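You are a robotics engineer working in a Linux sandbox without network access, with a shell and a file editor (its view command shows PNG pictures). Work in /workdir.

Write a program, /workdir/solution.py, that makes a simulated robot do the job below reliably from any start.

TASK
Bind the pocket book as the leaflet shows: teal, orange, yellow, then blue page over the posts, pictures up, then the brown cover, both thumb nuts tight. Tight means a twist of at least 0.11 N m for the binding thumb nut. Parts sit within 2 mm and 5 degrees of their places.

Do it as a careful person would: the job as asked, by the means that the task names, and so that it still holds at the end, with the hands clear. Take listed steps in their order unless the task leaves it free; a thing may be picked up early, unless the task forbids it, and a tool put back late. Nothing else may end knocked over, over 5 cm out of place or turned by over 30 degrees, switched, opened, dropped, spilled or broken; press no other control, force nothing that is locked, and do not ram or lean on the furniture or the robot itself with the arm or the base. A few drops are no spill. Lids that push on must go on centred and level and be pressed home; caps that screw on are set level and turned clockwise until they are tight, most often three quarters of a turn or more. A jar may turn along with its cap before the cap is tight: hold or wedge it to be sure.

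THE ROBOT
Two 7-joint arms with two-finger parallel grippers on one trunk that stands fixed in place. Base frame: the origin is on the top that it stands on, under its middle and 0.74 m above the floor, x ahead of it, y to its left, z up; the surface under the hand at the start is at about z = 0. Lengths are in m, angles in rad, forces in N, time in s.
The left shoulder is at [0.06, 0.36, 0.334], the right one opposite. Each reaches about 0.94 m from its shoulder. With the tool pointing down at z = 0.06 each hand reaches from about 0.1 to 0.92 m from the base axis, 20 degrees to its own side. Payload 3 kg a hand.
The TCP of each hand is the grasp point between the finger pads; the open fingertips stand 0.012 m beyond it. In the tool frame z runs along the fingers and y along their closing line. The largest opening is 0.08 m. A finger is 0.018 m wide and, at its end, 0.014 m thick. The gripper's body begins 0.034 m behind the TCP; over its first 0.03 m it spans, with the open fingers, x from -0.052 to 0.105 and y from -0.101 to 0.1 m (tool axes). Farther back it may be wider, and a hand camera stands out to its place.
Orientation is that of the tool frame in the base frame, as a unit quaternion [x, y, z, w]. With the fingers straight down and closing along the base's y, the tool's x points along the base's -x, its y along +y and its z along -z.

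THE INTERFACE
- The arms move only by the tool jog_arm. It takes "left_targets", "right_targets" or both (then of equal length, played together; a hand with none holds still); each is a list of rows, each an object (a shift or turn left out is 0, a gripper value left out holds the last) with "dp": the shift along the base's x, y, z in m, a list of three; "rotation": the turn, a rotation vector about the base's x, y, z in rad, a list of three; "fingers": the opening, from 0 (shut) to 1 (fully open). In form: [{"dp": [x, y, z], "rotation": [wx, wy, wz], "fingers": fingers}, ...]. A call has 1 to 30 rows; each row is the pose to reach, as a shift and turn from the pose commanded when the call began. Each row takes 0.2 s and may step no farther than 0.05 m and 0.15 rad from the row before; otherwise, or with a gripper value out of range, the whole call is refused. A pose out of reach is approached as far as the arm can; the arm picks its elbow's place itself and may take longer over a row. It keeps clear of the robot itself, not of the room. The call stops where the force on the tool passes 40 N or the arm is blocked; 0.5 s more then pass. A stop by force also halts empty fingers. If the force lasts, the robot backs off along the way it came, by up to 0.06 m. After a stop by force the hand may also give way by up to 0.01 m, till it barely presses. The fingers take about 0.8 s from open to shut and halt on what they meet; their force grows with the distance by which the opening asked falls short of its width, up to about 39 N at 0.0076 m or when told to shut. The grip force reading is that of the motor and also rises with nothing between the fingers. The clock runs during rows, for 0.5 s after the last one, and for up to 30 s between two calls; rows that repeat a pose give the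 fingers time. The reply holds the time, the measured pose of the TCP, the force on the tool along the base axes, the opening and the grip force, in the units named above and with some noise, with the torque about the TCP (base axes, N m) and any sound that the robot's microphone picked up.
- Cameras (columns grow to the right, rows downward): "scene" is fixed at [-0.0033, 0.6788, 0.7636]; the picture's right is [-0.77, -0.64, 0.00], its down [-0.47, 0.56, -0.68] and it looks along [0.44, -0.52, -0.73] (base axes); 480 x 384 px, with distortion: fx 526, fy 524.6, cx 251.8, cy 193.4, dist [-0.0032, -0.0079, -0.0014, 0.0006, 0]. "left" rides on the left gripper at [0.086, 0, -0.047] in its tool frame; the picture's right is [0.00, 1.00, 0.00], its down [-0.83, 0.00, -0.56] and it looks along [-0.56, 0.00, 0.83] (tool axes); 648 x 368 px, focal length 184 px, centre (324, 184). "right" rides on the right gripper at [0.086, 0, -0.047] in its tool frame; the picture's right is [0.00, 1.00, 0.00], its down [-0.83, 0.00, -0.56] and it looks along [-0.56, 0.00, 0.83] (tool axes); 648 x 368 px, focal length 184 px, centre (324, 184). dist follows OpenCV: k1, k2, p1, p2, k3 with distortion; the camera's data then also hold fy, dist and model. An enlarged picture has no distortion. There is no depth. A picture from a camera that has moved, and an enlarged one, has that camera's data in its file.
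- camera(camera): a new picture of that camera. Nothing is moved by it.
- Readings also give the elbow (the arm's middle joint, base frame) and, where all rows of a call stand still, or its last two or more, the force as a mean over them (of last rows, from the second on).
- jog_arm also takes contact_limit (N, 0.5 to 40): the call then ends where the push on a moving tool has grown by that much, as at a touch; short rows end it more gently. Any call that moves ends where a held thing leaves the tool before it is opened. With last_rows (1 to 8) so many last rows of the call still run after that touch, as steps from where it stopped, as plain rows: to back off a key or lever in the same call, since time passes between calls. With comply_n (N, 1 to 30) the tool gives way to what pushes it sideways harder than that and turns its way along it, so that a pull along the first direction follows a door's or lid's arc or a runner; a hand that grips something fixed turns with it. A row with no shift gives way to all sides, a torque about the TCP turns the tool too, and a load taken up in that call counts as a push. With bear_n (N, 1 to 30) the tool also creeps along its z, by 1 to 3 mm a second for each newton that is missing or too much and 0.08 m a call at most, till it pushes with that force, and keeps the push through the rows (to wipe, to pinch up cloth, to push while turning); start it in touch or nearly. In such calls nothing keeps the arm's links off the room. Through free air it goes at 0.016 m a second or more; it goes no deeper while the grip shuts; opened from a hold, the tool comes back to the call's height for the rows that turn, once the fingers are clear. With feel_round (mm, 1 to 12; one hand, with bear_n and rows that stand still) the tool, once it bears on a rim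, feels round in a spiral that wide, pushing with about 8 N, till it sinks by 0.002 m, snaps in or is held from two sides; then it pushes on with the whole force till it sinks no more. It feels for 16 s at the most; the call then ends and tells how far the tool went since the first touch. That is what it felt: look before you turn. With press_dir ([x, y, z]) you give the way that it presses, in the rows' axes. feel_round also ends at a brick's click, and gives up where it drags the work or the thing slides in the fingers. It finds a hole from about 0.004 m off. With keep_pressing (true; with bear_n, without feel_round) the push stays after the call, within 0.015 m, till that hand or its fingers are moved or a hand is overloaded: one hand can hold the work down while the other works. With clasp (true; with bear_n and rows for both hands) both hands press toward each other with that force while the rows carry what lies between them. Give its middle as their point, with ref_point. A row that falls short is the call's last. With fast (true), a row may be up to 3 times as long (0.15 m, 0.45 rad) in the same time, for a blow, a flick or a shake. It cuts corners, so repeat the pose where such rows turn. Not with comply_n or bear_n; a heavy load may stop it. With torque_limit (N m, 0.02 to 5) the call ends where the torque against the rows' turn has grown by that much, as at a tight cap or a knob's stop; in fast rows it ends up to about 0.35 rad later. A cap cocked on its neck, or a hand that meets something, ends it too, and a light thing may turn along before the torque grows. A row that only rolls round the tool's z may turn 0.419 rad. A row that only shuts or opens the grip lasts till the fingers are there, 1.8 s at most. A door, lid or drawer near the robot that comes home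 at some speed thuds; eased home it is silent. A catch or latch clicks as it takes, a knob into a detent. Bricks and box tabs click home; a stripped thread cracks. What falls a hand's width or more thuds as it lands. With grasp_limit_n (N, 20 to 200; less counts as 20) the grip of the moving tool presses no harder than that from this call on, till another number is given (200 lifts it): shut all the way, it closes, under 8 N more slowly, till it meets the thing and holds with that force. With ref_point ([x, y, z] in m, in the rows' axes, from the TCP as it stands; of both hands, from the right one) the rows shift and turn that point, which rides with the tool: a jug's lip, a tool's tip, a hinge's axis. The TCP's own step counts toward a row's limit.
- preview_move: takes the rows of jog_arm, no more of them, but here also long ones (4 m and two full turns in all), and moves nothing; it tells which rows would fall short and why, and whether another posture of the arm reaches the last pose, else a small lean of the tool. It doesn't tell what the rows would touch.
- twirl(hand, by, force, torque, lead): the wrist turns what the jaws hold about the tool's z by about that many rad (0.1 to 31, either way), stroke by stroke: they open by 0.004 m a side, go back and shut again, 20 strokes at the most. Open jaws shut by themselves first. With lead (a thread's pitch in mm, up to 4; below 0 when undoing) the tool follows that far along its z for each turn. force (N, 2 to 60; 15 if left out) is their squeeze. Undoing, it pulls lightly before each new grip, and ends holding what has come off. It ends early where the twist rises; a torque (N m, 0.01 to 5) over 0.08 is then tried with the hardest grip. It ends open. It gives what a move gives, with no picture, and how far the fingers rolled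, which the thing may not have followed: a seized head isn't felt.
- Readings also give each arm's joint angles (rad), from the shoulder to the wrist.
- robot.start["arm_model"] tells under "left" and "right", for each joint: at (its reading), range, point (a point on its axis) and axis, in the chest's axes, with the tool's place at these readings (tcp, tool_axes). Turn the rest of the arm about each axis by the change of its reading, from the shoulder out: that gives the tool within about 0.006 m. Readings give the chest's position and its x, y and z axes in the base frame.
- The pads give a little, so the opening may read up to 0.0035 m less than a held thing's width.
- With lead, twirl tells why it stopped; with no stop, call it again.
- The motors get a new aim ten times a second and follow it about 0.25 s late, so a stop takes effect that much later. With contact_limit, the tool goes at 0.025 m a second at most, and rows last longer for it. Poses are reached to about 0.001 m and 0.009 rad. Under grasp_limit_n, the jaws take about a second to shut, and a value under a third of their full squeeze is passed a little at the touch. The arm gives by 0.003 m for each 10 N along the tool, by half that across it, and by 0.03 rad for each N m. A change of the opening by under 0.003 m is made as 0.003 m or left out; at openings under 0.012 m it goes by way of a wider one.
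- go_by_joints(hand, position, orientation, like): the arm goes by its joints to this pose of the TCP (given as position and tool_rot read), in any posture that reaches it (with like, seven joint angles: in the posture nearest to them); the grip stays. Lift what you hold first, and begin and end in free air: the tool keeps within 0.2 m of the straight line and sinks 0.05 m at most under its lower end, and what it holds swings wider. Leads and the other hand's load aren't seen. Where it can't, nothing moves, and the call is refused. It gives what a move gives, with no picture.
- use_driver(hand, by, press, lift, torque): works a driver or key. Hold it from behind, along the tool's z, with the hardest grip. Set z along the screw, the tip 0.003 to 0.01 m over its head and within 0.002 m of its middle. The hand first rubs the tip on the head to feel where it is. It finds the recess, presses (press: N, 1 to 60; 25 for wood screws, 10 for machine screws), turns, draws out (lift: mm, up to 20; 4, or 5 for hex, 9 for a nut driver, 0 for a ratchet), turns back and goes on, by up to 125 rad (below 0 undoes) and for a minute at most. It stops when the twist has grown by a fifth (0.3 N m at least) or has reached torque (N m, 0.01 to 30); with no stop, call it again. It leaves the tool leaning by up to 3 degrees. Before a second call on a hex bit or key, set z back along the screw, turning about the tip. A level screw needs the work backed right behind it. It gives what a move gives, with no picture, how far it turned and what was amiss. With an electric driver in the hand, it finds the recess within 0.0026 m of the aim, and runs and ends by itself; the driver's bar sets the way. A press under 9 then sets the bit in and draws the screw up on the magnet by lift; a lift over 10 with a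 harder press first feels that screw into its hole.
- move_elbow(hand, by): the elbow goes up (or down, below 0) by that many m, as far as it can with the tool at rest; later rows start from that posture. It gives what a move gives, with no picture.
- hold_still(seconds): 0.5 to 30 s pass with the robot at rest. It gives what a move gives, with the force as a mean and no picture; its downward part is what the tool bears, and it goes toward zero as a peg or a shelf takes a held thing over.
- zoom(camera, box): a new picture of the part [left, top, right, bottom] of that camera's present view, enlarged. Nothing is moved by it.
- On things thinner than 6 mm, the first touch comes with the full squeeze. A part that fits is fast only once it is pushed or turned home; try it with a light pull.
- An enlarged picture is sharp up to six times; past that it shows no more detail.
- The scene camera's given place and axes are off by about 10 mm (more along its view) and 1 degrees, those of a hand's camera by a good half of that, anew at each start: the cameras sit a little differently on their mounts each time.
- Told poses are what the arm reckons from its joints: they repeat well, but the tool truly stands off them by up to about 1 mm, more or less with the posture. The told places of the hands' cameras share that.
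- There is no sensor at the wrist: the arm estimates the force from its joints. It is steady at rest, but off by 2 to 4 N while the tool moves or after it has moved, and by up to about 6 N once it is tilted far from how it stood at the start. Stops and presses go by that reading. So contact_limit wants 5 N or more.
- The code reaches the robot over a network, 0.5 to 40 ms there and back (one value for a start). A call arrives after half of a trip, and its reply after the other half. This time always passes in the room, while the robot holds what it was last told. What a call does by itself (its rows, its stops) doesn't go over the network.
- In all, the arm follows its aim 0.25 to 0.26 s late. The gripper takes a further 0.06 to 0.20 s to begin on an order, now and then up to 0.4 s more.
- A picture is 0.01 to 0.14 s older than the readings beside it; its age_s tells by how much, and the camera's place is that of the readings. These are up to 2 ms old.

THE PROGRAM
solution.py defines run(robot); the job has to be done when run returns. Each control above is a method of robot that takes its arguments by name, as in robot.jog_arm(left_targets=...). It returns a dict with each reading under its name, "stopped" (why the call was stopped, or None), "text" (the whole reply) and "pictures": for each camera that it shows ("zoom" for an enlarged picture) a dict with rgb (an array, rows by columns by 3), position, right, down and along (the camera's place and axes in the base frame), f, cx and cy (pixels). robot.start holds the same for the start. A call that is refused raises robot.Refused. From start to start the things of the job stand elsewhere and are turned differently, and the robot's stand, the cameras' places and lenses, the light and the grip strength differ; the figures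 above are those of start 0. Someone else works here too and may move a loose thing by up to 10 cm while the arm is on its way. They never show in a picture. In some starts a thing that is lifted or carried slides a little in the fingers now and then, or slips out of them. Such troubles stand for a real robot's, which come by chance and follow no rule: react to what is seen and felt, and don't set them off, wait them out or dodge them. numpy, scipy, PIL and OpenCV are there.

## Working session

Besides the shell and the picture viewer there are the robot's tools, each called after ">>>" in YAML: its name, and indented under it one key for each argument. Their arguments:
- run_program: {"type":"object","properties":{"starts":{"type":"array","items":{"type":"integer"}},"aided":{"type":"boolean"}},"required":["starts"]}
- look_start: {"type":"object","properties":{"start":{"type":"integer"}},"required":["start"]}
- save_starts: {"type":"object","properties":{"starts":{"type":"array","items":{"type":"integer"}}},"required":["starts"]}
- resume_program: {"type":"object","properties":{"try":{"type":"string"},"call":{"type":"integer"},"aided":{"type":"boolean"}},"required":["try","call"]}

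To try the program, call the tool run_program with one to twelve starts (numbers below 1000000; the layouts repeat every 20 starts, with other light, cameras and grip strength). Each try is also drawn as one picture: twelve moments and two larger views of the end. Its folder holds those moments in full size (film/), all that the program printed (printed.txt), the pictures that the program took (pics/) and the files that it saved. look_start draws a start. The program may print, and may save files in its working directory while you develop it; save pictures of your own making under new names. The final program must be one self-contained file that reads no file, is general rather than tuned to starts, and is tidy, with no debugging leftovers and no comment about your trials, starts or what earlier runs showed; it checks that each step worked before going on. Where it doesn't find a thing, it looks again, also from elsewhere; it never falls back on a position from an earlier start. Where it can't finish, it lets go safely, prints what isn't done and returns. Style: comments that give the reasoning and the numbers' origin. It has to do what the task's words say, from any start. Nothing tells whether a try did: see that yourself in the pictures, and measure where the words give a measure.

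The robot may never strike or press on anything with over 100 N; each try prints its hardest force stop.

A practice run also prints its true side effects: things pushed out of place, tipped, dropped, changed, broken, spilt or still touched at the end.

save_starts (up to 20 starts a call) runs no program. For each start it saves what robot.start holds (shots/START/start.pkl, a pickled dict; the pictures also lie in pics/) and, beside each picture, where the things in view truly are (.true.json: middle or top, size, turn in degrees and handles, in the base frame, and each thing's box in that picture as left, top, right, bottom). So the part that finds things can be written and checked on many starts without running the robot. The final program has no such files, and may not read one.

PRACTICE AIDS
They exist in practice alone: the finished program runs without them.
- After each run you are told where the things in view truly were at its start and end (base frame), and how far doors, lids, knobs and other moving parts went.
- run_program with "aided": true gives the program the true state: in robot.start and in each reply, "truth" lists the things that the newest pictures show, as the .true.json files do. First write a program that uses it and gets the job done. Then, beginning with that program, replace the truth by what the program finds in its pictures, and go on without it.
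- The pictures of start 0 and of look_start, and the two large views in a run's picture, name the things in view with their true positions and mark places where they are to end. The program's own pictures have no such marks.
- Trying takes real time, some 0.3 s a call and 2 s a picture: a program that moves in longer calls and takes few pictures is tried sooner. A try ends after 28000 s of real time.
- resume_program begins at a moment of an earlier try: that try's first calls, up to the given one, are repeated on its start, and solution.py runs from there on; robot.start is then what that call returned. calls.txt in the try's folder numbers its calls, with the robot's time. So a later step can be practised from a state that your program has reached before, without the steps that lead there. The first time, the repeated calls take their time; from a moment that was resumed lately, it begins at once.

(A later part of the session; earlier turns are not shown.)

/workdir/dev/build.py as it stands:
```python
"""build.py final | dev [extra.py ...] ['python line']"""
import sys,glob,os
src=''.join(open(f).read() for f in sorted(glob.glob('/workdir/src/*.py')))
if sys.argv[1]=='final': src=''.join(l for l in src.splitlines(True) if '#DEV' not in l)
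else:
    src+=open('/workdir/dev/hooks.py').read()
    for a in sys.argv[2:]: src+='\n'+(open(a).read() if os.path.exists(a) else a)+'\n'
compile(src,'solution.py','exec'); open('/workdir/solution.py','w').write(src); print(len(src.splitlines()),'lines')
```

```bash
cd /workdir; python3 dev/build.py final; wc -l solution.py; awk 'length>116' solution.py | head; cat dev/mock.py
```

```text
1928 lines
1928 solution.py
                    and all(self.is_clear(hand, row, 0, [thing], 0.7 * MM) for row in hand.way(start, end, 12 * MM)))
"""mock world: kinematic robot + truth-based vision.  python3 dev/mock.py layout [scenario] [-v]"""
import sys,glob,pickle,json,time,traceback,os
os.environ['OMP_NUM_THREADS']='1'; os.environ['OPENBLAS_NUM_THREADS']='1'
import numpy as np
exec(open('/workdir/dev/plan.py').read())
VERB[0]='-v' in sys.argv
W=None
def dev_note(*a):
    if VERB[0]: print('%3d %5.1f'%(W.calls,W.clock),*['%s@%s'%(x.name,None if x.pose is None else np.round(p6(x.pose),1)) if isinstance(x,Thing) else x for x in a])
def dev_view(*a): pass
def dev_rel(n): return ''
def dev_stroke(j,s,w): dev_note('  stroke',s,np.round(np.array(w)*1000,1))
HOOK={}
def dev_stage(j,s):
    dev_note('STAGE',s); W.stages.append((s,int(W.clock)))
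    if s in HOOK: HOOK[s](j)
TILTED={1:pose((.217,-.0337,.0052),np.radians([-66.8,-12.1,134.7])),17:pose((.3777,-.0927,.011),np.radians([-1.6,90,1.6]))}
def raised_nut(t): return t.at(raised(t.pose,4*MM))
DENSE=np.array([(r*np.cos(a),r*np.sin(a),z) for a in np.arange(0,6.28,.3) for r,z in [(10.9,4.4),(10.9,7),(10.9,10),(10.9,13.4),(6,0),(6,2),(5,14)]])*MM
class World:
    class Refused(Exception): pass
    def __init__(s,n,seed=0):
        s.rng=np.random.default_rng(seed); s.start=pickle.load(open(f'/workdir/shots/{n}/start.pkl','rb'))
        b,N=setup(n,0); s.calls=s.clock=0; s.stages=[]; s.warn={}; s.drops=[]; s.dropper=None; s.nutdrops=0
        s.board,s.book,s.sheets,s.leaflet,s.bound=b.board,b.book,b.sheets,b.leaflet,0
        s.home=b.home; s.nuts=[]
        for t in N:
            c=np.array(t['centre'])
            if t['tilt']<5: P=level((c[0],c[1],c[2]-.007))
            elif n in TILTED: P=TILTED[n]
            else:
                P=level(c,np.radians(t['yaw']+ (0 if n==19 else 180)) if n==19 else 0)@pose(turn=(0,np.radians(t['tilt']),0))@pose((0,0,-.007))
            s.nuts.append(make_nut().at(P))
            s.nuts[-1].pose=raised(P,max(0,-s.nuts[-1].points[:,2].min()))
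        if len(s.nuts)<2: s.nuts.append(make_nut().at(level((.23,-.1,.009))))
        s.gaps={}   # id(nut) -> [post,gap]
        s.h={k:Hand(s,k) for k in('left','right')}
        for h in s.h.values(): h.held=None; h.cmd=h.pose.copy()
        s.ymin=0
    def all(s): return [s.board,s.book,*s.sheets.values(),*s.nuts]
    def note(s,w):
        if w not in s.warn: s.warn[w]=s.calls; dev_note('!!',w)
    def reply(s,stopped=None,text='ok'):
        s.calls+=1; r=dict(stopped=stopped,text=text,clock=s.clock)
        for k,h in s.h.items():
            r.update({k+'_position':h.pose[:3,3].copy(),k+'_tool_rot':Rotation.from_matrix(h.pose[:3,:3]).as_quat(),k+'_gripper_width':h.opening+getattr(h,'ripple',0),
                      k+'_contact_force':[0,0,0],k+'_joint angles':h.angles,k+'_elbow':h.elbow})
        return r
    def ik(s,h,angles,goal):
        a,e=h.posture(angles,goal,False); lo,hi=h.model['range'].T
        if a is not None and (np.minimum(a-lo,hi-a)>0).all(): return a,e
        g=angles.copy(); g[[2,4]]=0; a,e=h.posture(g,goal,True)
        if a is not None and (np.minimum(a-lo,hi-a)>0).all() and np.abs(a-angles).max()<.9: return a,e
        return None,None
    def rows(s,kw):
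        side='left' if 'left_targets' in kw else 'right'; h=s.h[side]; out=[]
        for t in kw[side+'_targets']:
            P=pose(turn=t.get('rotation',(0,0,0)))@h.cmd; P[:3,3]=h.cmd[:3,3]+t.get('dp',(0,0,0)); out.append((P,t.get('fingers')))
        assert len(out)<=30
        return h,out
    def preview_move(s,**kw):
        h,rows=s.rows(kw); a=h.angles; prev=h.cmd
        for P,_ in rows:
            for Q in h.way(prev,P,.05):
                a,e=s.ik(h,a,Q)
                if a is None: return s.reply(text='would fall short')
            prev=P
        return s.reply()
    def move_elbow(s,hand,by):
        h=s.h[hand]; a,e=h.posture(h.angles,h.pose,True); s.clock+=2
        if a is not None: h.angles,h.elbow=a,e
        return s.reply()
    def zoom(s,camera,box):
        assert box[2]>box[0] and box[3]>box[1],box
        h=s.h[camera]; T=h.pose@h.mount; k=min(648/(box[2]-box[0]),368/(box[3]-box[1]))
        r=s.reply(); r['pictures']={'zoom':dict(rgb=np.zeros((368,648,3),np.uint8),f=184*k,cx=324+(324-(box[0]+box[2])/2)*k,cy=184+(184-(box[1]+box[3])/2)*k,right=T[:3,0],down=T[:3,1],along=T[:3,2],position=T[:3,3])}
        s.clock+=.3; return r
    def foot(s,p): return carry(s.book.pose,np.array([*POSTS[p],stack_height(s.bound)])*MM)
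    def sync(s):
        for n in s.nuts:
            if id(n) in s.gaps: p,g=s.gaps[id(n)]; n.pose=level(s.foot(p)+max(g,0)*UP)
    def ground(s,pt,but):
        hs=np.arange(.06,0,-MM/2); line=np.column_stack([np.tile(pt[:2],(len(hs),1)),hs])
        return max(hs[t.gap(line)<=0].max(initial=0) for t in s.all() if t is not but)
    def settle(s,t):
        if t is s.book: t.pose=level((*t.place[:2],.019),yaw_of(t.pose)); s.sync()
        elif t.name=='nut':
            if id(t) in s.gaps: return
            l=lean_of(t.pose); z=s.ground(t.place,t)
            if l<.45: t.pose=level((*t.place[:2],z))
            else:
                ax=t.pose[:3,2]; t.pose=level(t.place,np.arctan2(ax[1],ax[0]))@pose(turn=(0,.68 if l<1.2 else np.pi/2 if l<2.3 else np.pi,0)); t.pose=raised(t.pose,z-t.points[:,2].min())
        elif np.linalg.norm((t.place-s.book.place)[:2])<2*MM:
            if ORDER[s.bound]!=t.name: s.note('wrong order')
            s.bound+=1; s.book=make_book(s.bound).at(s.book.pose); del s.sheets[t.name]; s.last=t; t.pose=raised(s.book.pose,stack_height(s.bound-1)*MM)
        else: s.rest_sheet(t)
    def rest_sheet(s,t):
        from scipy.optimize import linprog
        t.pose=level((*t.place[:2],0),yaw_of(t.pose)); g=np.array([(x,y,0) for x in np.linspace(-.06,.06,25) for y in np.linspace(-.026,.026,14)])
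        P=carry(t.pose,g); hs=np.arange(.05,0,-MM); L=np.concatenate([np.repeat(P[:,None,:2],len(hs),1),np.tile(hs[None,:,None],(len(P),1,1))],2)
        H=np.max([(o.gap(L)<=0)*hs for o in s.all() if o is not t],axis=(0,2))
        r=linprog([1,0,-.001],A_ub=-np.column_stack([np.ones(len(g)),g[:,0],g[:,1]]),b_ub=-H,bounds=[(None,None)]*3).x
        t.pose=raised(t.pose,r[0]+.3*MM)@pose(turn=(np.arctan(r[2]),-np.arctan(r[1]),0)); dev_note('  sheet rests',t)
    def fingers(s,h,val):
        s.clock+=1
        if val*.08>=h.opening-1e-6 or val>0:
            h.opening=val*.08; h.ripple=0
            if h.held: t,h.held=h.held,None; s.settle(t)
            return
        if h.held: return
        pad=np.array([(x,y,z) for x in(-8,0,8) for z in np.arange(-4,12.1,1) for y in np.arange(-h.opening/MM/2,h.opening/MM/2,.5)])*MM
        best=None
        for t in s.all()[1:]:
            ins=t.gap(carry(h.pose,pad))<=0
            if ins.any():
                w=np.ptp(pad[ins,1])+.5*MM
                if best is None or w>best[0]: best=(w,t,(pad[ins,1].max()+pad[ins,1].min())/2)
        if not best: h.opening=0; return
        w,t,c=best; h.opening=w-.8*MM; h.held=t
        if id(t) not in s.gaps: t.pose=pose(-c*h.pose[:3,1])@t.pose
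        h.rel=inverse(h.pose)@t.pose; s.sync()
    def jog_arm(s,contact_limit=None,grasp_limit_n=None,**kw):
        h,rows=s.rows(kw); prev=h.cmd; s.clock+=.5
        for P,f in rows:
            d=inverse(prev)@P; tv=turn_of(d)
            if np.linalg.norm(d[:3,3])>.0501 or (np.linalg.norm(tv)>.1501 and not(np.linalg.norm(tv[:2])<.02 and abs(tv[2])<=.419)): raise s.Refused('row too long %s'%p6(d))
            if f is not None and not 0<=f<=1: raise s.Refused('fingers')
            prev=P
        for P,f in rows:
            if f is not None: s.fingers(h,f)
            s.clock+=max(.2,np.linalg.norm((P-h.pose)[:3,3])/.025 if contact_limit else 0)
            if np.allclose(P,h.pose): continue
            a,e=s.ik(h,h.angles,P)
            if a is None: s.note('out of reach '+h.side+str(np.round(p6(P)))); h.cmd=h.pose.copy(); return s.reply(text='out of reach')
            if h.side=='right':
                s.ymin=min(s.ymin,e[1])
                if e[1]<s.home[1,3]-.75+.10: s.note('ELBOW WALL')
            t=h.held; F,Pm=make_fingers(h.opening).at(P),h.palm.at(P); o=s.h['left' if h.side=='right' else 'right']
            hit=[x for x in s.all() if x is not t and not(t is s.book and id(x) in s.gaps) and min(F.distance(x),Pm.distance(x))<-.3*MM]
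            if not t and h.opening<MM and contact_limit:
                for x in [x for x in hit if x.name in ORDER+['nut']]:
                    if abs((P-h.pose)[2,3])<MM: x.pose=pose((P-h.pose)[:3,3])@x.pose; hit.remove(x); s.pushed=x
            if F.points[:,2].min()<0: hit.append(Thing('table',[Block((0,0),(1,1),(0,1))]))
            if hit and contact_limit: h.cmd=h.pose.copy(); dev_note('  touch',[x.name for x in hit]); return s.reply('touch')
            for x in hit: s.note(f'{h.side} hits {x.name}')
            for x in [s.leaflet,o.palm.at(o.pose),make_fingers(o.opening).at(o.pose)]:
                if min(F.distance(x),Pm.distance(x))<0: s.note(f'{h.side} HITS {x.name}'); dev_note('  at',np.round(p6(P)),round(min(F.distance(x),Pm.distance(x))*1000))
            if t and id(t) in s.gaps:
                rec=s.gaps[id(t)]; turn=turn_of(inverse(h.pose)@P)[2]; rec[1]-=turn*PITCH
                if rec[1]<-.5*MM:
                    if not o.held: s.note('nut seated while book free')
                    h.slid=getattr(h,'slid',s.rng.uniform(0,1))+(-.5*MM-rec[1])/PITCH; rec[1]=-.5*MM; h.ripple=.45*MM*(.5-.5*np.cos(12*h.slid))
            elif t:
                t.pose=P@h.rel
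                if t.name=='nut':
                    for p in (0,1):
                        d=t.place-s.foot(p)
                        if np.linalg.norm(d[:2])<1.5*MM and d[2]<4.6*MM: s.gaps[id(t)]=[p,4.6*MM]; s.sync(); h.pose=h.cmd=raised(P,4.6*MM-d[2]); return s.reply('touch')
                        if 1.5*MM<=np.linalg.norm(d[:2])<7.7*MM and d[2]<7.5*MM: h.pose=h.cmd=raised(P,7.5*MM-d[2]); t.pose=h.pose@h.rel; return s.reply('touch')
                    if s.nutdrops and P[2,3]>.06 and np.linalg.norm((t.place-s.book.place)[:2])<.06:
                        s.nutdrops-=1; h.held=None; h.opening=0; h.pose=h.cmd=P; h.angles,h.elbow=a,e
                        for _ in range(3000):
                            xy=s.book.place[:2]+s.rng.uniform(-1,1,2)*(.09,.13); t.pose=level((*xy,0),s.rng.uniform(0,7))@pose(turn=(0,s.rng.choice([0,.68,np.pi/2,np.pi/2,np.pi]),0))
                            t.pose=raised(t.pose,s.ground(carry(t.pose,(0,0,.008)),t)-t.points[:,2].min())
                            if all(o.gap(carry(t.pose,DENSE)).min()>-.6*MM for o in s.all() if o is not t) and all(t.distance(o)>-.6*MM for o in s.all() if o is not t) and min(raised_nut(t).distance(o) for o in s.all() if o is not t)<3.5*MM: break
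                        s.drops.append(np.round([*(t.place-s.book.place)*1000,np.degrees(lean_of(t.pose))]).astype(int).tolist()); return s.reply('the held thing left the tool')
                elif t is not s.book and s.dropper and s.dropper(s,t,P):
                    h.held=None; h.opening=0; h.pose=h.cmd=P; h.angles,h.elbow=a,e; s.settle(t); s.drops.append(t.name); return s.reply('the held thing left the tool')
            h.pose,h.angles,h.elbow=P,a,e; s.sync()
        if getattr(s,'pushed',None) and not contact_limit: (s.settle if s.pushed.name=='nut' else s.rest_sheet)(s.pushed); s.pushed=None
        h.cmd=rows[-1][0]; return s.reply()
    def true(s,t):
        if t.name in('book','posts'): return s.book.pose
        if t.name=='board': return s.board.pose
        if t.name=='nut': return min(s.nuts,key=lambda n:np.linalg.norm(n.place-t.place)).pose
        return s.sheets[t.name].pose if t.name in s.sheets else raised(s.book.pose,stack_height(ORDER.index(t.name))*MM)
def fit(things,slacks,views,reach,others=(),calibrate=False):
    for t in things:
        T=W.true(t)
        if t.name=='nut': T=T@level((0,0,0),yaw_of(inverse(T)@t.pose))
        if np.linalg.norm((T-t.pose)[:3,3])<3*reach+2*MM: t.pose=T@pose(W.rng.normal(0,.1*MM,3))
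def support(t,views,others=(),tolerance=0):
    T=W.true(t); inview=sum(v.shows(v.project(t.points)[0]).sum() for v in views)
    return .8 if np.linalg.norm((T-t.pose)[:3,3])<MM and abs(T[2,2]-t.pose[2,2])<.01 and inview>30 else .2
def _ci(s,views,plane,size,cell=2*MM): s.plane,s.size,s.eye=plane,size,views[0].frame[:3,3]
def _cs(s,name,shape,count):
    L=W.nuts if name=='nut' else [W.board] if name=='board' else [W.sheets[name]] if name in W.sheets else [W.book]
    out=[]
    for t in L:
        c=carry(t.pose,t.blocks[0].middle); eye=s.eye
        c=c+(eye-c)*(s.plane[2,3]-c[2])/(eye-c)[2]
        if (np.abs(c-s.plane[:3,3])[:2]<np.array(s.size)/2).all(): out.append((1.5,level(c,0 if name=='nut' else yaw_of(t.pose))))
    return (out or [(0,s.plane)])[:count]
Chart.__init__,Chart.search=_ci,_cs
def find_leaflet(chart): return W.leaflet
def tones(rgb): return np.zeros((2,2,3))
def trial(n,scen='',seed=0):
    global W
    W=World(n,seed); t0=time.time(); out=[]
    import builtins; pr=builtins.print
    globals()['print']=lambda *a,**k: (out.append(' '.join(map(str,a))) if not VERB[0] else pr(*a))
    HOOK.clear()
    if scen=='nut':
        W.nutdrops=3
        def stop(j): raise KeyboardInterrupt
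        HOOK['tighten']=stop
    if 'drop' in scen:
        W.dropper=lambda w,t,P: len(w.drops)<4 and P[2,3]>.05 and np.linalg.norm((t.place-w.book.place)[:2])>.05 and w.rng.random()<.06
        def stop(j): raise KeyboardInterrupt
        HOOK['nuts']=stop
    try: run(W)
    except KeyboardInterrupt: pass
    except Exception: out.append(traceback.format_exc()[-700:])
    globals()['print']=pr
    print(f'L{n} {scen}{seed} bound {W.bound} gaps',[round(g[1]*1000,1) for g in W.gaps.values()],'book off %.1f'%(np.linalg.norm((W.book.place-W.home[:3,3]))*1000),'t',int(W.clock),'calls',W.calls,'elbow %.2f/%.2f'%(W.ymin,W.home[1,3]-.75),'cpu',int(time.time()-t0),W.drops or '',W.warn or '',flush=True)
    from collections import Counter
    for l,c in Counter(out).items():
        if 'both nuts are tight' not in l: print('     ',c,'x',l[:800],flush=True)
if __name__=='__main__':
    A=[a for a in sys.argv[1:] if a!='-v']
    for n in A[0].split(','): trial(int(n)%20,A[1] if len(A)>1 else '',int(n)//20)
```

```bash
cd /workdir; cat src/a_parts.py src/f_job.py
```

```text
"""Bind the pocket book: four pages and the cover over two posts, then two thumb nuts.

All things are found with the hands' cameras: first by colour and outline from
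above, then to a few tenths of a millimetre by fitting a model's edges to close
pictures. The cameras' mounts are calibrated on the book along the way.

The left hand pinches each sheet by its long edges and threads it. The right
hand puts each nut on its post and runs it down. Then the left hand holds the
book while the right one turns each nut till its pads slip, and at last the book
is slid back to the middle of its mat.

Each step is checked by sight or touch. One that has failed raises a Setback:
the hand then puts down what it holds, looks anew and tries again.
"""

from collections import namedtuple
from functools import lru_cache
from itertools import islice, product

import cv2
import numpy as np
from scipy import ndimage
from scipy.spatial.transform import Rotation

MM = 0.001
UP = np.array([0.0, 0.0, 1.0])


# ---------------------------------------------------------------- poses

def pose(shift=(0, 0, 0), turn=(0, 0, 0)):
    """A 4 x 4 pose from a shift and a rotation vector."""
    result = np.eye(4)
    result[:3, :3] = Rotation.from_rotvec(turn).as_matrix()
    result[:3, 3] = shift
    return result


def inverse(frame):
    return np.linalg.inv(frame)


def carry(frame, points):
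    """Points given in a frame, in the axes that the frame itself is given in."""
    return np.asarray(points, float) @ frame[:3, :3].T + frame[:3, 3]


def turn_of(frame):
    return Rotation.from_matrix(frame[:3, :3]).as_rotvec()


def yaw_of(frame):
    return np.arctan2(frame[1, 0] - frame[0, 1], frame[0, 0] + frame[1, 1])


def lean_of(frame):
    """The angle between a frame's z and the vertical."""
    return np.arccos(np.clip(frame[2, 2], -1, 1))


def wrap(angle):
    return (angle + np.pi) % (2 * np.pi) - np.pi


def unit(vectors):
    vectors = np.asarray(vectors, float)
    return vectors / np.maximum(np.linalg.norm(vectors, axis=-1, keepdims=True), 1e-12)


def raised(frame, height):
    return pose(height * UP) @ frame


def level(point, yaw=0.0):
    return pose(point, (0, 0, yaw))


def tool(point, yaw=0.0, tilt=0.0):
    """A tool pose: fingers down and closing along y, then the wrist leaned
    toward +x by tilt, then the whole turned about the vertical by yaw."""
    return level(point, yaw) @ pose(turn=(0, tilt, 0)) @ pose(turn=(0, np.pi, 0))


# ---------------------------------------------------------------- shapes

class Block:
    """An upright prism with rounded corners, given in mm. With the largest
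    corner radius it is a cylinder."""

    def __init__(self, middle, size, heights, radius=0.0, drawn=True):
        self.middle = np.array([*middle, sum(heights) / 2]) * MM
        self.half = np.array([*size, heights[1] - heights[0]]) * MM / 2
        self.radius = radius * MM
        self.round = 2 * radius >= max(size)
        self.drawn = drawn

    def gap(self, points):
        """The distance of points from the block, below 0 inside it."""
        out = np.abs(points - self.middle) - self.half
        corner = out[..., :2] + self.radius
        side = (np.linalg.norm(np.maximum(corner, 0), axis=-1)
                + np.minimum(corner.max(-1), 0) - self.radius)
        both = np.stack([side, out[..., 2]], -1)
        return np.linalg.norm(np.maximum(both, 0), axis=-1) + np.minimum(both.max(-1), 0)

    def hides(self, points, eye):
        """Which points lie behind the block as seen from the eye."""
        skin = 0.1 * MM   # so that a block doesn't hide its own outline
        way = eye - points
        way[np.abs(way) < 1e-9] = 1e-9
        ends = np.stack([(self.middle + s * (self.half - skin) - points) / way for s in (-1, 1)])
        enter, leave = np.maximum(ends.min(0).max(1), 0), np.minimum(ends.max(0).min(1), 1)
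        hidden = enter < leave
        if self.radius and hidden.any():
            along = np.linspace(enter[hidden], leave[hidden], 7)[..., None]
            hidden[hidden] = (self.gap(points[hidden] + along * way[hidden]) < -skin / 2).any(0)
        return hidden

    def rim(self):
        """Points round the block's side, from its middle, and their outward normals."""
        points, normals = [], []
        core = self.half[:2] - self.radius
        step = max(2 * MM, self.half.max() / 50)
        arc = (np.arange(10 if self.radius > 8 * MM else 4) + 0.5)
        for quarter, signs in enumerate([(1, 1), (-1, 1), (-1, -1), (1, -1)]):
            if self.radius > MM:
                angles = (quarter + arc / len(arc)) * np.pi / 2
                normals += list(np.stack([np.cos(angles), np.sin(angles)], 1))
                points += list(core * signs + self.radius * np.array(normals[-len(arc):]))
            axis, sign = quarter % 2, signs[0]
            count = int(2 * core[1 - axis] / step)
            for share in (np.arange(count) + 0.5) / max(count, 1):
                normals.append(np.eye(2)[axis] * sign)
                points.append(self.half[:2] * normals[-1]
                              + np.eye(2)[1 - axis] * core[1 - axis] * (2 * share - 1))
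        return np.pad(points, ((0, 0), (0, 1))), np.pad(normals, ((0, 0), (0, 1)))


def cylinder(middle, diameter, heights, drawn=True):
    return Block(middle, (diameter, diameter), heights, diameter / 2, drawn)


class Thing:
    """A rigid thing made of blocks, and where it is believed to be. Marks are
    flat outlines on its faces, such as the rims of holes."""

    def __init__(self, name, blocks, marks=()):
        self.name, self.blocks, self.pose = name, blocks, None
        points, tangents, drawn = [], [], []
        for block in [*blocks, *marks]:
            rim, normals = block.rim()
            if block in blocks:
                # Where one block adjoins another (a page and its tab) there is no edge.
                beyond = block.middle + rim + 0.3 * MM * normals
                free = np.all([b.gap(beyond) > 0 for b in blocks], 0)
                rim, normals = rim[free], normals[free]
            for height in {block.half[2], -block.half[2]}:
                points.append(block.middle + rim + height * UP)
                tangents.append(np.cross(UP, normals))
                drawn += [block.drawn] * len(rim)
        self.hull = np.concatenate(points)
        self.rims, self.tangents = self.hull[drawn], np.concatenate(tangents)[drawn]

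    @property
    def place(self):
        return self.pose[:3, 3]

    @property
    def points(self):
        return carry(self.pose, self.hull)

    def at(self, frame):
        """A copy of the thing at another pose."""
        twin = Thing.__new__(Thing)
        twin.__dict__.update(self.__dict__, pose=frame.copy())
        return twin

    def gap(self, points):
        local = carry(inverse(self.pose), points)
        return np.min([block.gap(local) for block in self.blocks], 0)

    def distance(self, other):
        """How near two things come to each other; below 0 where they overlap."""
        mine, theirs = self.points, other.points
        apart = max((mine.min(0) - theirs.max(0)).max(), (theirs.min(0) - mine.max(0)).max())
        return apart if apart > 0.04 else min(self.gap(theirs).min(), other.gap(mine).min())

    def hides(self, points, eye):
        back = inverse(self.pose)
        points, eye = carry(back, points), carry(back, eye)
        return np.any([block.hides(points, eye) for block in self.blocks], 0)

    def edges(self, eye):
        """Points on the thing's edges and their directions: the rims of its
        blocks, and the two lines along which a cylinder's side turns out of sight."""
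        points, tangents = [self.rims], [self.tangents]
        eye = carry(inverse(self.pose), eye)
        for block in self.blocks:
            away = (eye - block.middle)[:2]
            if block.round and block.drawn and np.linalg.norm(away) > 1.2 * block.radius:
                spread = np.arccos(block.radius / np.linalg.norm(away))
                heights = np.arange(MM / 2 - block.half[2], block.half[2], MM)[:, None]
                for angle in np.arctan2(away[1], away[0]) + np.array([-spread, spread]):
                    foot = block.radius * np.array([np.cos(angle), np.sin(angle), 0])
                    points.append(block.middle + foot + heights * UP)
                    tangents.append(np.tile(UP, (len(heights), 1)))
        return (carry(self.pose, np.concatenate(points)),
                np.concatenate(tangents) @ self.pose[:3, :3].T)


# ---------------------------------------------------------------- the kit
# Sizes in mm, measured in enlarged pictures of the parts. A flat part's origin
# is the middle of its underside, x runs along it and +y toward its holes.

SHEET = (120, 52)
POSTS = [(-38, 16), (38, 16)]
TABS = {"teal": -42, "orange": -14, "yellow": 14, "blue": 42}
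ORDER = ["teal", "orange", "yellow", "blue", "brown"]
THICKNESS = {"back": 4, "teal": 3, "orange": 3, "yellow": 3, "blue": 3, "brown": 4}
POST_TOP = 27.5
NUT_WIDTH, NUT_HEIGHT = 22, 14
BOARD_TOP, MAT_TOP, RAIL_TOP = 9, 19, 17
BOARD, MAT, LEAFLET_WIDTH = (200, 620), (150, 84), 420


def sheet_shape(name, floor=0):
    """The blocks and marks of a page or cover whose underside is at a height."""
    heights = (floor, floor + THICKNESS[name])
    blocks = [Block((0, 0), SHEET, heights, 4)]
    marks = [cylinder(post, 5.8, (z, z)) for post in POSTS for z in heights if name != "back"]
    if name in TABS:
        blocks.append(Block((TABS[name], -26), (24, 16), heights, 3))
    if name == "brown":
        # Both sides of the gold line that frames its picture.
        marks += [Block((0, -7.6), (108 + line, 29.3 + line), heights[1:] * 2, 2.5) for line in (-0.9, 0.9)]
    return blocks, marks


def make_sheet(name):
    return Thing(name, *sheet_shape(name))


def post_blocks(floor):
    """The posts above a height; each ends in a chamfer."""
    return [cylinder(post, *size) for post in POSTS
            for size in [(4.8, (floor, POST_TOP - 1.5)), (3.5, (POST_TOP - 1.5, POST_TOP))]]


def make_book(count):
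    """The back cover with its posts and so many layers on it."""
    blocks, floor = [], 0
    for name in ["back", *ORDER[:count]]:
        layer, marks = sheet_shape(name, floor)
        blocks, floor = layer + blocks, floor + THICKNESS[name]
    return Thing("book", blocks + post_blocks(floor), marks)


def stack_height(count):
    return sum(THICKNESS[name] for name in ["back", *ORDER[:count]])


def make_nut():
    """The origin is the middle of the collar's underside. The rim's edges are chamfered;
    that matters, since a nut's distance in one picture goes by its size."""
    marks = [(21, NUT_HEIGHT), (6.1, NUT_HEIGHT), (8, 0)]   # the top face, and the hole's two mouths
    return Thing("nut", [cylinder((0, 0), 21.8, (4.4, 13.4)), cylinder((0, 0), 12, (0, 4.4))],
                 [cylinder((0, 0), diameter, (z, z)) for diameter, z in marks])


def make_board():
    """The board with its mat, the rails that the pages wait on and two pegs."""
    rails = [Block((x, y), (5, 30), (BOARD_TOP, RAIL_TOP), drawn=False)
             for x in (-22, 22) for y in (-186, -102, 102, 186, 270)]
    pegs = [cylinder((x, -265), 4, (BOARD_TOP, 14), drawn=False) for x in (-35, 35)]
    return Thing("board", [Block((0, 0), MAT, (BOARD_TOP, MAT_TOP - 1)),
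                           Block((0, 0), BOARD, (0, BOARD_TOP), drawn=False)] + rails + pegs)


def make_leaflet(width):
    """The origin is the middle of its foot; x runs up its face, which leans back by 30 degrees."""
    return Thing("leaflet", [Block((155, 0), (310, width), (-100, 0))])


@lru_cache
def make_fingers(opening):
    """The two fingers in the tool frame, at an opening in m."""
    half = opening / MM / 2
    return Thing("fingers", [Block((0, side * (half + thick / 2)), (wide, thick), reach)
                             for side in (-1, 1)
                             for wide, thick, reach in [(18, 14, (-4, 12)), (22, 25, (-34, -4))]])


def make_palm():
    """The rest of the hand in the tool frame: body, the box on its back,
    camera and boom, the flange with its knob, and the wrist."""
    return Thing("palm", [Block((0, 0), (60, 204), (-100, -34), 15),
                          Block((-26, 0), (52, 34), (-95, -40)),
                          Block((91, 0), (28, 28), (-68, -38)),
                          Block((55, 0), (60, 20), (-95, -60)),
                          cylinder((0, 0), 100, (-160, -100)),
                          Block((-36, 0), (72, 144), (-160, -100), 27),
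                          cylinder((0, 0), 150, (-280, -160))])


# ---------------------------------------------------------------- the job

Grip = namedtuple("Grip", "pose width opening")   # the pose is the tool's, in the thing's frame
HOVER = 40 * MM          # the last look before a grasp is taken from this far above it
FINGERTIP = (9, 12)      # mm from the TCP to a fingertip's corner, across and along the tool
# Near the table the hand can lean from camera low to camera high by this much.
TILTS = (-0.4, 0.8)

PITCH = 0.8 * MM / (2 * np.pi)   # the thread's travel per rad: an M5 post
# The wrist's headings, from the bearing of the post, between which a long stroke
# runs clockwise; both are 0.5 rad short of the joint's stops.
STROKE = (2.85, -1.45)
# Beside the other hand there is room for a sixth of a turn: two of the twelve facets of a nut's rim.
SHORT_STROKE = np.pi / 3
NUT_OPENING = 34 * MM
HANDY = np.array([0.36, -0.08, 0])   # where the right hand can turn and lean most freely
# Two pads on the facets of a 22 mm rim bear about 0.01 N m for each newton of squeeze
# before they slip. With 26 N that is over twice the 0.11 N m asked, and strips no thread.
LIGHT, TWISTING, FIRM = 20, 26, 36

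# The right hand moves the book by its middle, between the nuts, with one pad on two tabs.
BOOK_GRIPS = [Grip(tool((0, -4 * MM, 15 * MM), yaw), 60 * MM, 78 * MM) for yaw in (0, np.pi)]
# While one nut is tightened the left hand, leaning well away, pinches the book's other end.
# The teal tab lies low enough to go over; the blue one leaves only the corner beyond it.
BOOK_HOLDS = [tool((61 * MM, 0, 24.8 * MM), 0, 0.9), tool((-57 * MM, 0, 23 * MM), np.pi, 0.9)]


def cheapest_first(options):
    """The second entries of some pairs, in the order of the first."""
    return [option for _, option in sorted(options, key=lambda pair: pair[0])]


def push_poses(axes, length, yaw, tilt):
    """The tool's poses before and after pushing a frame's origin along its level x. The shut
    fingertips reach down its z to that point and begin 6 mm short of it."""
    stance = inverse(axes) @ tool(axes[:3, 3], np.arctan2(axes[1, 0], axes[0, 0]) + yaw, tilt)
    tips = carry(stance, make_fingers(0).hull)
    tips = tips[tips[:, 2] < tips[:, 2].min() + 4 * MM]
    front = np.array([tips[:, 0].max(), tips[:, 1].mean(), tips[:, 2].min()])
    return [axes @ pose((x, 0, 0) - front) @ stance for x in (-6 * MM, length)]
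< truncated lines 345-761 >
...ngers round a nut on its post, and give its gap."""
        hand, nut = self.right, self.on_post[post]
        # Fingers that have just let go of it are better centred on it than the camera can tell.
        slack = 2.5 * MM if np.linalg.norm((nut.place - hand.aim[:3, 3])[:2]) < 8 * MM else 0

        def around():
            middle = hand.aim[:2, 3] if np.linalg.norm((nut.place - hand.aim[:3, 3])[:2]) < slack else nut.place[:2]
            # The fingertips go 8 mm down the rim, which leaves them room over the cover's gears.
            return tool((*middle, nut.place[2] + (NUT_HEIGHT + 4.3) * MM), heading)

        if hand.shut:
            hand.set_fingers(NUT_OPENING)
        if np.linalg.norm((around() - hand.aim)[:3, 3]) > 8 * MM:
            slack = 0
            self.travel(hand, raised(around(), 12 * MM), opening=NUT_OPENING)
            if not hand.feel(around()):
                raise Setback("a finger met something beside the nut")
        else:
            hand.go(around())
        gap = self.measure_gap(post)
        if np.linalg.norm((around() - hand.pose)[:3, 3]) > 1.2 * MM:
            hand.go(around())
        return gap

    def run_down(self, post):
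        """Spin a nut down in long strokes. The book lies loose and would spin along
        with a seated nut, so this ends about 0.8 mm short."""
        hand, nut = self.right, self.on_post[post]
        first, last = hand.bearing(nut.place) + np.array(STROKE)
        gaps = []
        for _ in range(12):
            # The errors of the views from a stroke's two ends largely cancel.
            gap = np.mean([*gaps, self.meet_nut(post, first)])
            dev_note("gap", round(gap * 1000, 2), dev_rel(nut))  #DEV
            if gap < 1.1 * MM:
                return hand.go(raised(hand.aim, HOVER))
            hand.grasp(NUT_WIDTH * MM, FIRM)
            turn, start = min(first - last, (gap - 0.8 * MM) / PITCH), tool(hand.aim[:3, 3], first)
            end = raised(start @ level((0, 0, 0), turn), -turn * PITCH)
            # Aiming 2.5 mm deeper pushes with 5 N, which starts the thread and keeps the book still.
            # Under that the hand also gives way by a sixth as much, away from its shoulder.
            push = pose(-2.5 * MM * (UP + level((0, 0, 0), hand.bearing(nut.place))[:3, 0] / 6))
            if not hand.move(push @ start, push @ end, pressing=True):
                raise Setback(f"the stroke was stopped: {hand.stopped}")
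            hand.move(end, opening=NUT_OPENING, pressing=True)
            hand.set_fingers(NUT_OPENING)
            nut.pose = raised(nut.pose, -turn * PITCH)
            gaps = [self.measure_gap(post)]
        raise Setback("the nut doesn't run down")

    def check_post(self, post):
        """See whether there is a nut on a post; one may have been left or have dropped there."""
        self.on_post.pop(post, None)
        nut = make_nut().at(level(self.post_foot(post) + 2.5 * MM * UP))
        views = self.look_round(self.right, nut, 0.14, 2, 10 * MM)
        if (self.track(nut, views, np.array([MM, MM, 3 * MM, 0.1, 0.1, 0.01]), 3 * MM)
                and np.linalg.norm((nut.place - self.post_foot(post))[:2]) < 2 * MM):
            self.on_post[post] = nut

    def fit_nut(self, post, anew):
        """Fetch a nut, put it on a post and run it most of the way down."""
        hand, nut = self.right, None
        slack = np.array([3 * MM, 3 * MM, 0.3 * MM, 0.03, 0.03, 0.01])
        if anew:
            self.find_book(hand)
            self.check_post(post)
        # A long stroke walks the book by a millimetre or two; it has to stay on its mat.
        self.slide_book(self.home, 15 * MM)
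        for _ in range(6):
            if post in self.on_post:
                return self.run_down(post)
            nut = self.find_nut(nut)
            try:
                grip = self.pick(hand, nut, self.nut_grips, slack, FIRM)
            except Cramped:
                self.push(nut, self.nut_pushes(nut), [hand])
                raise
            if not (grip.pose[2, 2] < -0.999 and self.offer_nut(nut, post)):
                hand.go(raised(hand.aim, 20 * MM))
                self.put_down(hand, self.standing_poses(nut))
        raise Setback("the nut doesn't get onto its post")

    # ------------------------------------------------------------ tightening

    def slide_book(self, goal, tolerance):
        """Move the book on its mat till it is within a tolerance of a pose;
        two degrees count as a millimetre."""
        hand = self.right
        for _ in range(4):
            stray = inverse(goal) @ self.book.pose
            miss = np.hypot(*stray[:2, 3]) + 0.03 * abs(yaw_of(stray))
            dev_note("book miss", round(miss * 1000, 1))  #DEV
            if miss < tolerance:
                return
            grips = [grip for grip in BOOK_GRIPS
                     if all(hand.reaches(end @ grip.pose) for end in (self.book.pose, goal))]
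            if not grips:
                raise Setback("the right hand can't reach the book's middle")
            heading = hand.heading(hand.aim)
            grip = min(grips, key=lambda grip: abs(hand.heading(self.book.pose @ grip.pose) - heading))
            self.travel(hand, raised(self.book.pose @ grip.pose, HOVER), opening=grip.opening)
            if not self.track_book([hand.look(self.book, margin=15 * MM)], 4 * MM):
                raise Setback("the book isn't where it was")
            if not hand.feel(self.book.pose @ grip.pose):
                raise Setback("a finger met something beside the book")
            hand.grasp(grip.width, LIGHT)
            # It is eased off the mat a little, or lifted over the mat's edge if it has got off it.
            height = goal[2, 3] + (0.5 * MM if abs(goal[2, 3] - self.book.place[2]) < 3 * MM else 6 * MM)
            hand.go(*[raised(end, height - end[2, 3]) @ grip.pose for end in (self.book.pose, goal)], step=0.01)
            hand.move(goal @ grip.pose, pressing=True)
            self.shift_book(goal)
            self.release(hand)
            if not self.track_book([hand.look(self.book, margin=15 * MM)], 4 * MM):
                raise Setback("the book hasn't come along")
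        raise Setback("the book doesn't stay where it is put")

    def hold_way(self, post, book):
        """The left hand's poses on its way in to hold the book at a pose: from the
        side, since the right hand is in front of it and the leaflet behind."""
        axes = book @ level((0, 0, 0), np.pi * post)
        return [axes @ pose(shift) @ inverse(axes) @ book @ BOOK_HOLDS[post]
                for shift in [(0.02, 0.2, 0.15), (0.02, 0.1, 0.1), (0.02, 0, 0.06), (0, 0, 0)]]

    def work_pose(self, post):
        """How the book is to lie for tightening a nut: with that nut toward the robot,
        and turned so that the left wrist, which leans the other way, misses the leaflet."""
        def room(book):
            palm = self.left.palm.at(book @ BOOK_HOLDS[post])
            return min(palm.distance(self.leaflet), 10 * MM) if self.leaflet else 0

        poses = [level(self.home[:3, 3] - (back * MM, 0, 0), yaw + np.pi * post)
                 for back, yaw in product((10, 20, 28), (0.4, 0.5, 0.3, 0.6, 0.7, 0.2))]
        for book in sorted(poses, key=room, reverse=True):
            if (all(self.left.reaches(goal) for goal in self.hold_way(post, book))
                    and any(self.right.reaches(book @ grip.pose) for grip in BOOK_GRIPS)):
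                dev_note("work pose", p6(book), "room", round(room(book) * 1000))  #DEV
                return book
        raise Setback("there is no way to hold the book with both hands")

    def pinch_cover(self):
        """Shut the left hand on the book, as deep as the tabs allow. With a pad
        on a tab it would hold that page alone, and the cover would be loose."""
        hand = self.left
        for _ in range(7):
            hand.set_fingers(0, FIRM)
            dev_note("pinch", round(hand.opening * 1000, 1), p6(inverse(self.book.pose) @ hand.pose))  #DEV
            if hand.opening < (SHEET[1] + 1) * MM:
                return self.check_hold()
            hand.set_fingers(hand.FULL_OPENING)
            hand.go(hand.aim @ pose((0, 0, -0.9 * MM)))
        raise Setback("the left hand doesn't get past the tabs")

    def check_hold(self):
        if self.left.opening < (SHEET[1] - 3.5) * MM:
            raise Setback("the book isn't in the left hand's grip")

    def short_stroke(self):
        """Take the nut between the fingers, turn it clockwise and go back with them open.
        True if the pads slipped. They then ride over the corners between the rim's facets,
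        which opens and shuts them by 0.45 mm; five steps sample that at five phases."""
        hand, start = self.right, self.right.aim
        hand.grasp(NUT_WIDTH * MM, TWISTING)
        widths = [hand.opening]
        for turn in np.linspace(0, SHORT_STROKE, 6)[1:]:
            if not hand.move(start @ level((0, 0, 0), turn), pressing=True):
                raise Setback(f"the stroke was stopped: {hand.stopped}")
            widths.append(hand.opening)
        hand.set_fingers(NUT_OPENING)
        self.left.read(hand.reply)
        self.check_hold()
        dev_stroke(self, 5, widths)  #DEV
        if not hand.move(raised(start, -SHORT_STROKE * PITCH), pressing=True):
            raise Setback(f"the hand was stopped on its way back: {hand.stopped}")
        # A nut that follows the pads may settle between them once, but doesn't both open and shut them.
        return min(np.diff(widths).max(), -np.diff(widths).min()) > 0.12 * MM

    def turn_tight(self, gap):
        """The arm's torque reading is too coarse for 0.11 N m, so the grip serves as a torque
        limiter: the nut is turned till the pads slip in two strokes running. Should the opening
        read too coarsely to show that, it is given more strokes than its thread has left."""
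        slips = []
        # The stack gives by 0.8 mm under the nut, and the gap may be 1 mm more than measured.
        for _ in range(int((gap + 3 * MM) / (SHORT_STROKE * PITCH))):
            slips.append(self.short_stroke())
            if slips[-2:] == [True, True]:
                print(f"The pads slip on the nut after {len(slips) - 2} strokes.")
                if len(slips) > 3:
                    self.tight.clear()   # the pages are squeezed further, which eases the other nut
                return

    def tighten(self, post, anew):
        """Hold the book with the left hand and turn a nut tight with the right."""
        right, left, nut = self.right, self.left, self.on_post[post]
        self.rest(left)
        if anew:
            self.find_book(right)
        self.slide_book(self.work_pose(post), 4 * MM)
        # The strokes run to both sides of where the hands' bodies lie parallel.
        middle = np.arctan2(*((self.book.pose @ BOOK_HOLDS[post])[:3, 3] - self.post_foot(post))[1::-1])
        self.meet_nut(post, middle)
        way = self.hold_way(post, self.book.pose)
        self.travel(left, way[0], opening=left.FULL_OPENING)
        if not left.can_pass(*way[1:]):
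            raise Setback("the left hand can't get to the book")
        try:
            left.go(*way[1:3])
            if not left.feel(way[3]):
                raise Setback("the left hand met something on its way to the book")
            self.pinch_cover()
            dev_note("holding", round(left.opening * 1000, 1), left.force, left.elbow)  #DEV
            # Taking hold has moved the book a little.
            self.measure_gap(post)
            right.go(tool((*nut.place[:2], right.aim[2, 3]), middle + SHORT_STROKE / 2))
            gap = self.meet_nut(post, middle + SHORT_STROKE / 2)
            dev_note("gap", round(gap * 1000, 2), dev_rel(nut))  #DEV
            self.turn_tight(gap)
            nut.place[2] = self.post_foot(post)[2]
            gap = self.measure_gap(post)
            dev_note("gap at end", round(gap * 1000, 2), dev_rel(nut))  #DEV
            # A crossed thread would stick 4 mm up; with the book partly hidden the gap is good to 2 mm.
            if gap > 2.5 * MM:
                raise Setback("the nut has stuck before it is down on the cover")
            self.tight.add(post)
        finally:
            if right.shut:
                right.set_fingers(NUT_OPENING)
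            left.set_fingers(left.FULL_OPENING)
            left.go(*[goal for goal in way[2::-1] if goal[2, 3] > left.aim[2, 3] - 5 * MM] or way[:1])
            self.rest(left)
        right.go(raised(right.aim, HOVER))

    def put_book_back(self, anew):
        self.rest(self.left)
        if anew:
            self.find_book(self.right)
        self.slide_book(self.home, 1.5 * MM)

    # ------------------------------------------------------------ all of it

    def ready_right(self):
        """Calibrate the right camera, also from both ends of the long strokes."""
        hand, point = self.right, self.book.place + (0, 0, 0.095)
        self.overview(hand)
        self.calibrate(hand, also=[tool(point, hand.bearing(point) + yaw) for yaw in STROKE])

    def work(self):
        # The hands start close over the leaflet's top.
        for hand in (self.left, self.right):
            hand.go(raised(hand.aim, 0.06))
        self.rest(self.right)
        self.persist(self.left, lambda anew: self.survey(), 3)
        dev_stage(self, "pages")  #DEV
        for name in ORDER[self.bound:]:
            self.persist(self.left, lambda anew: self.bind(name, anew), 14)
        self.rest(self.left)
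        dev_stage(self, "nuts")  #DEV
        self.persist(self.right, lambda anew: self.ready_right(), 3)
        for post in range(len(POSTS)):
            self.persist(self.right, lambda anew: self.fit_nut(post, anew), 10)
        dev_stage(self, "tighten")  #DEV
        # The nuts are turned by turns till one is found still tight after the other.
        try:
            for post in (0, 1) * 4:
                self.persist(self.right, lambda anew: self.tighten(post, anew), 4)
                if len(self.tight) == len(POSTS):
                    return
            raise Setback("the nuts don't stay tight")
        finally:
            self.persist(self.right, self.put_book_back, 3)

    def leave(self):
        """Let go of all and take the hands away."""
        for hand in (self.right, self.left):
            try:
                self.withdraw(hand)
                self.rest(hand)
            except (Setback, hand.robot.Refused) as setback:
                print(f"The {hand.side} hand couldn't be taken to its rest: {setback}")


def run(robot):
    binder = Binder(robot)
    try:
        binder.work()
        print("The book is bound, and both nuts are tight.")
    except (Setback, robot.Refused) as setback:
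        print(f"Stopped: {setback}. Not on the posts: {', '.join(ORDER[binder.bound:]) or 'nothing'}. "
              f"Nuts not tight: {len(POSTS) - len(binder.tight)}.")
    binder.leave()
```

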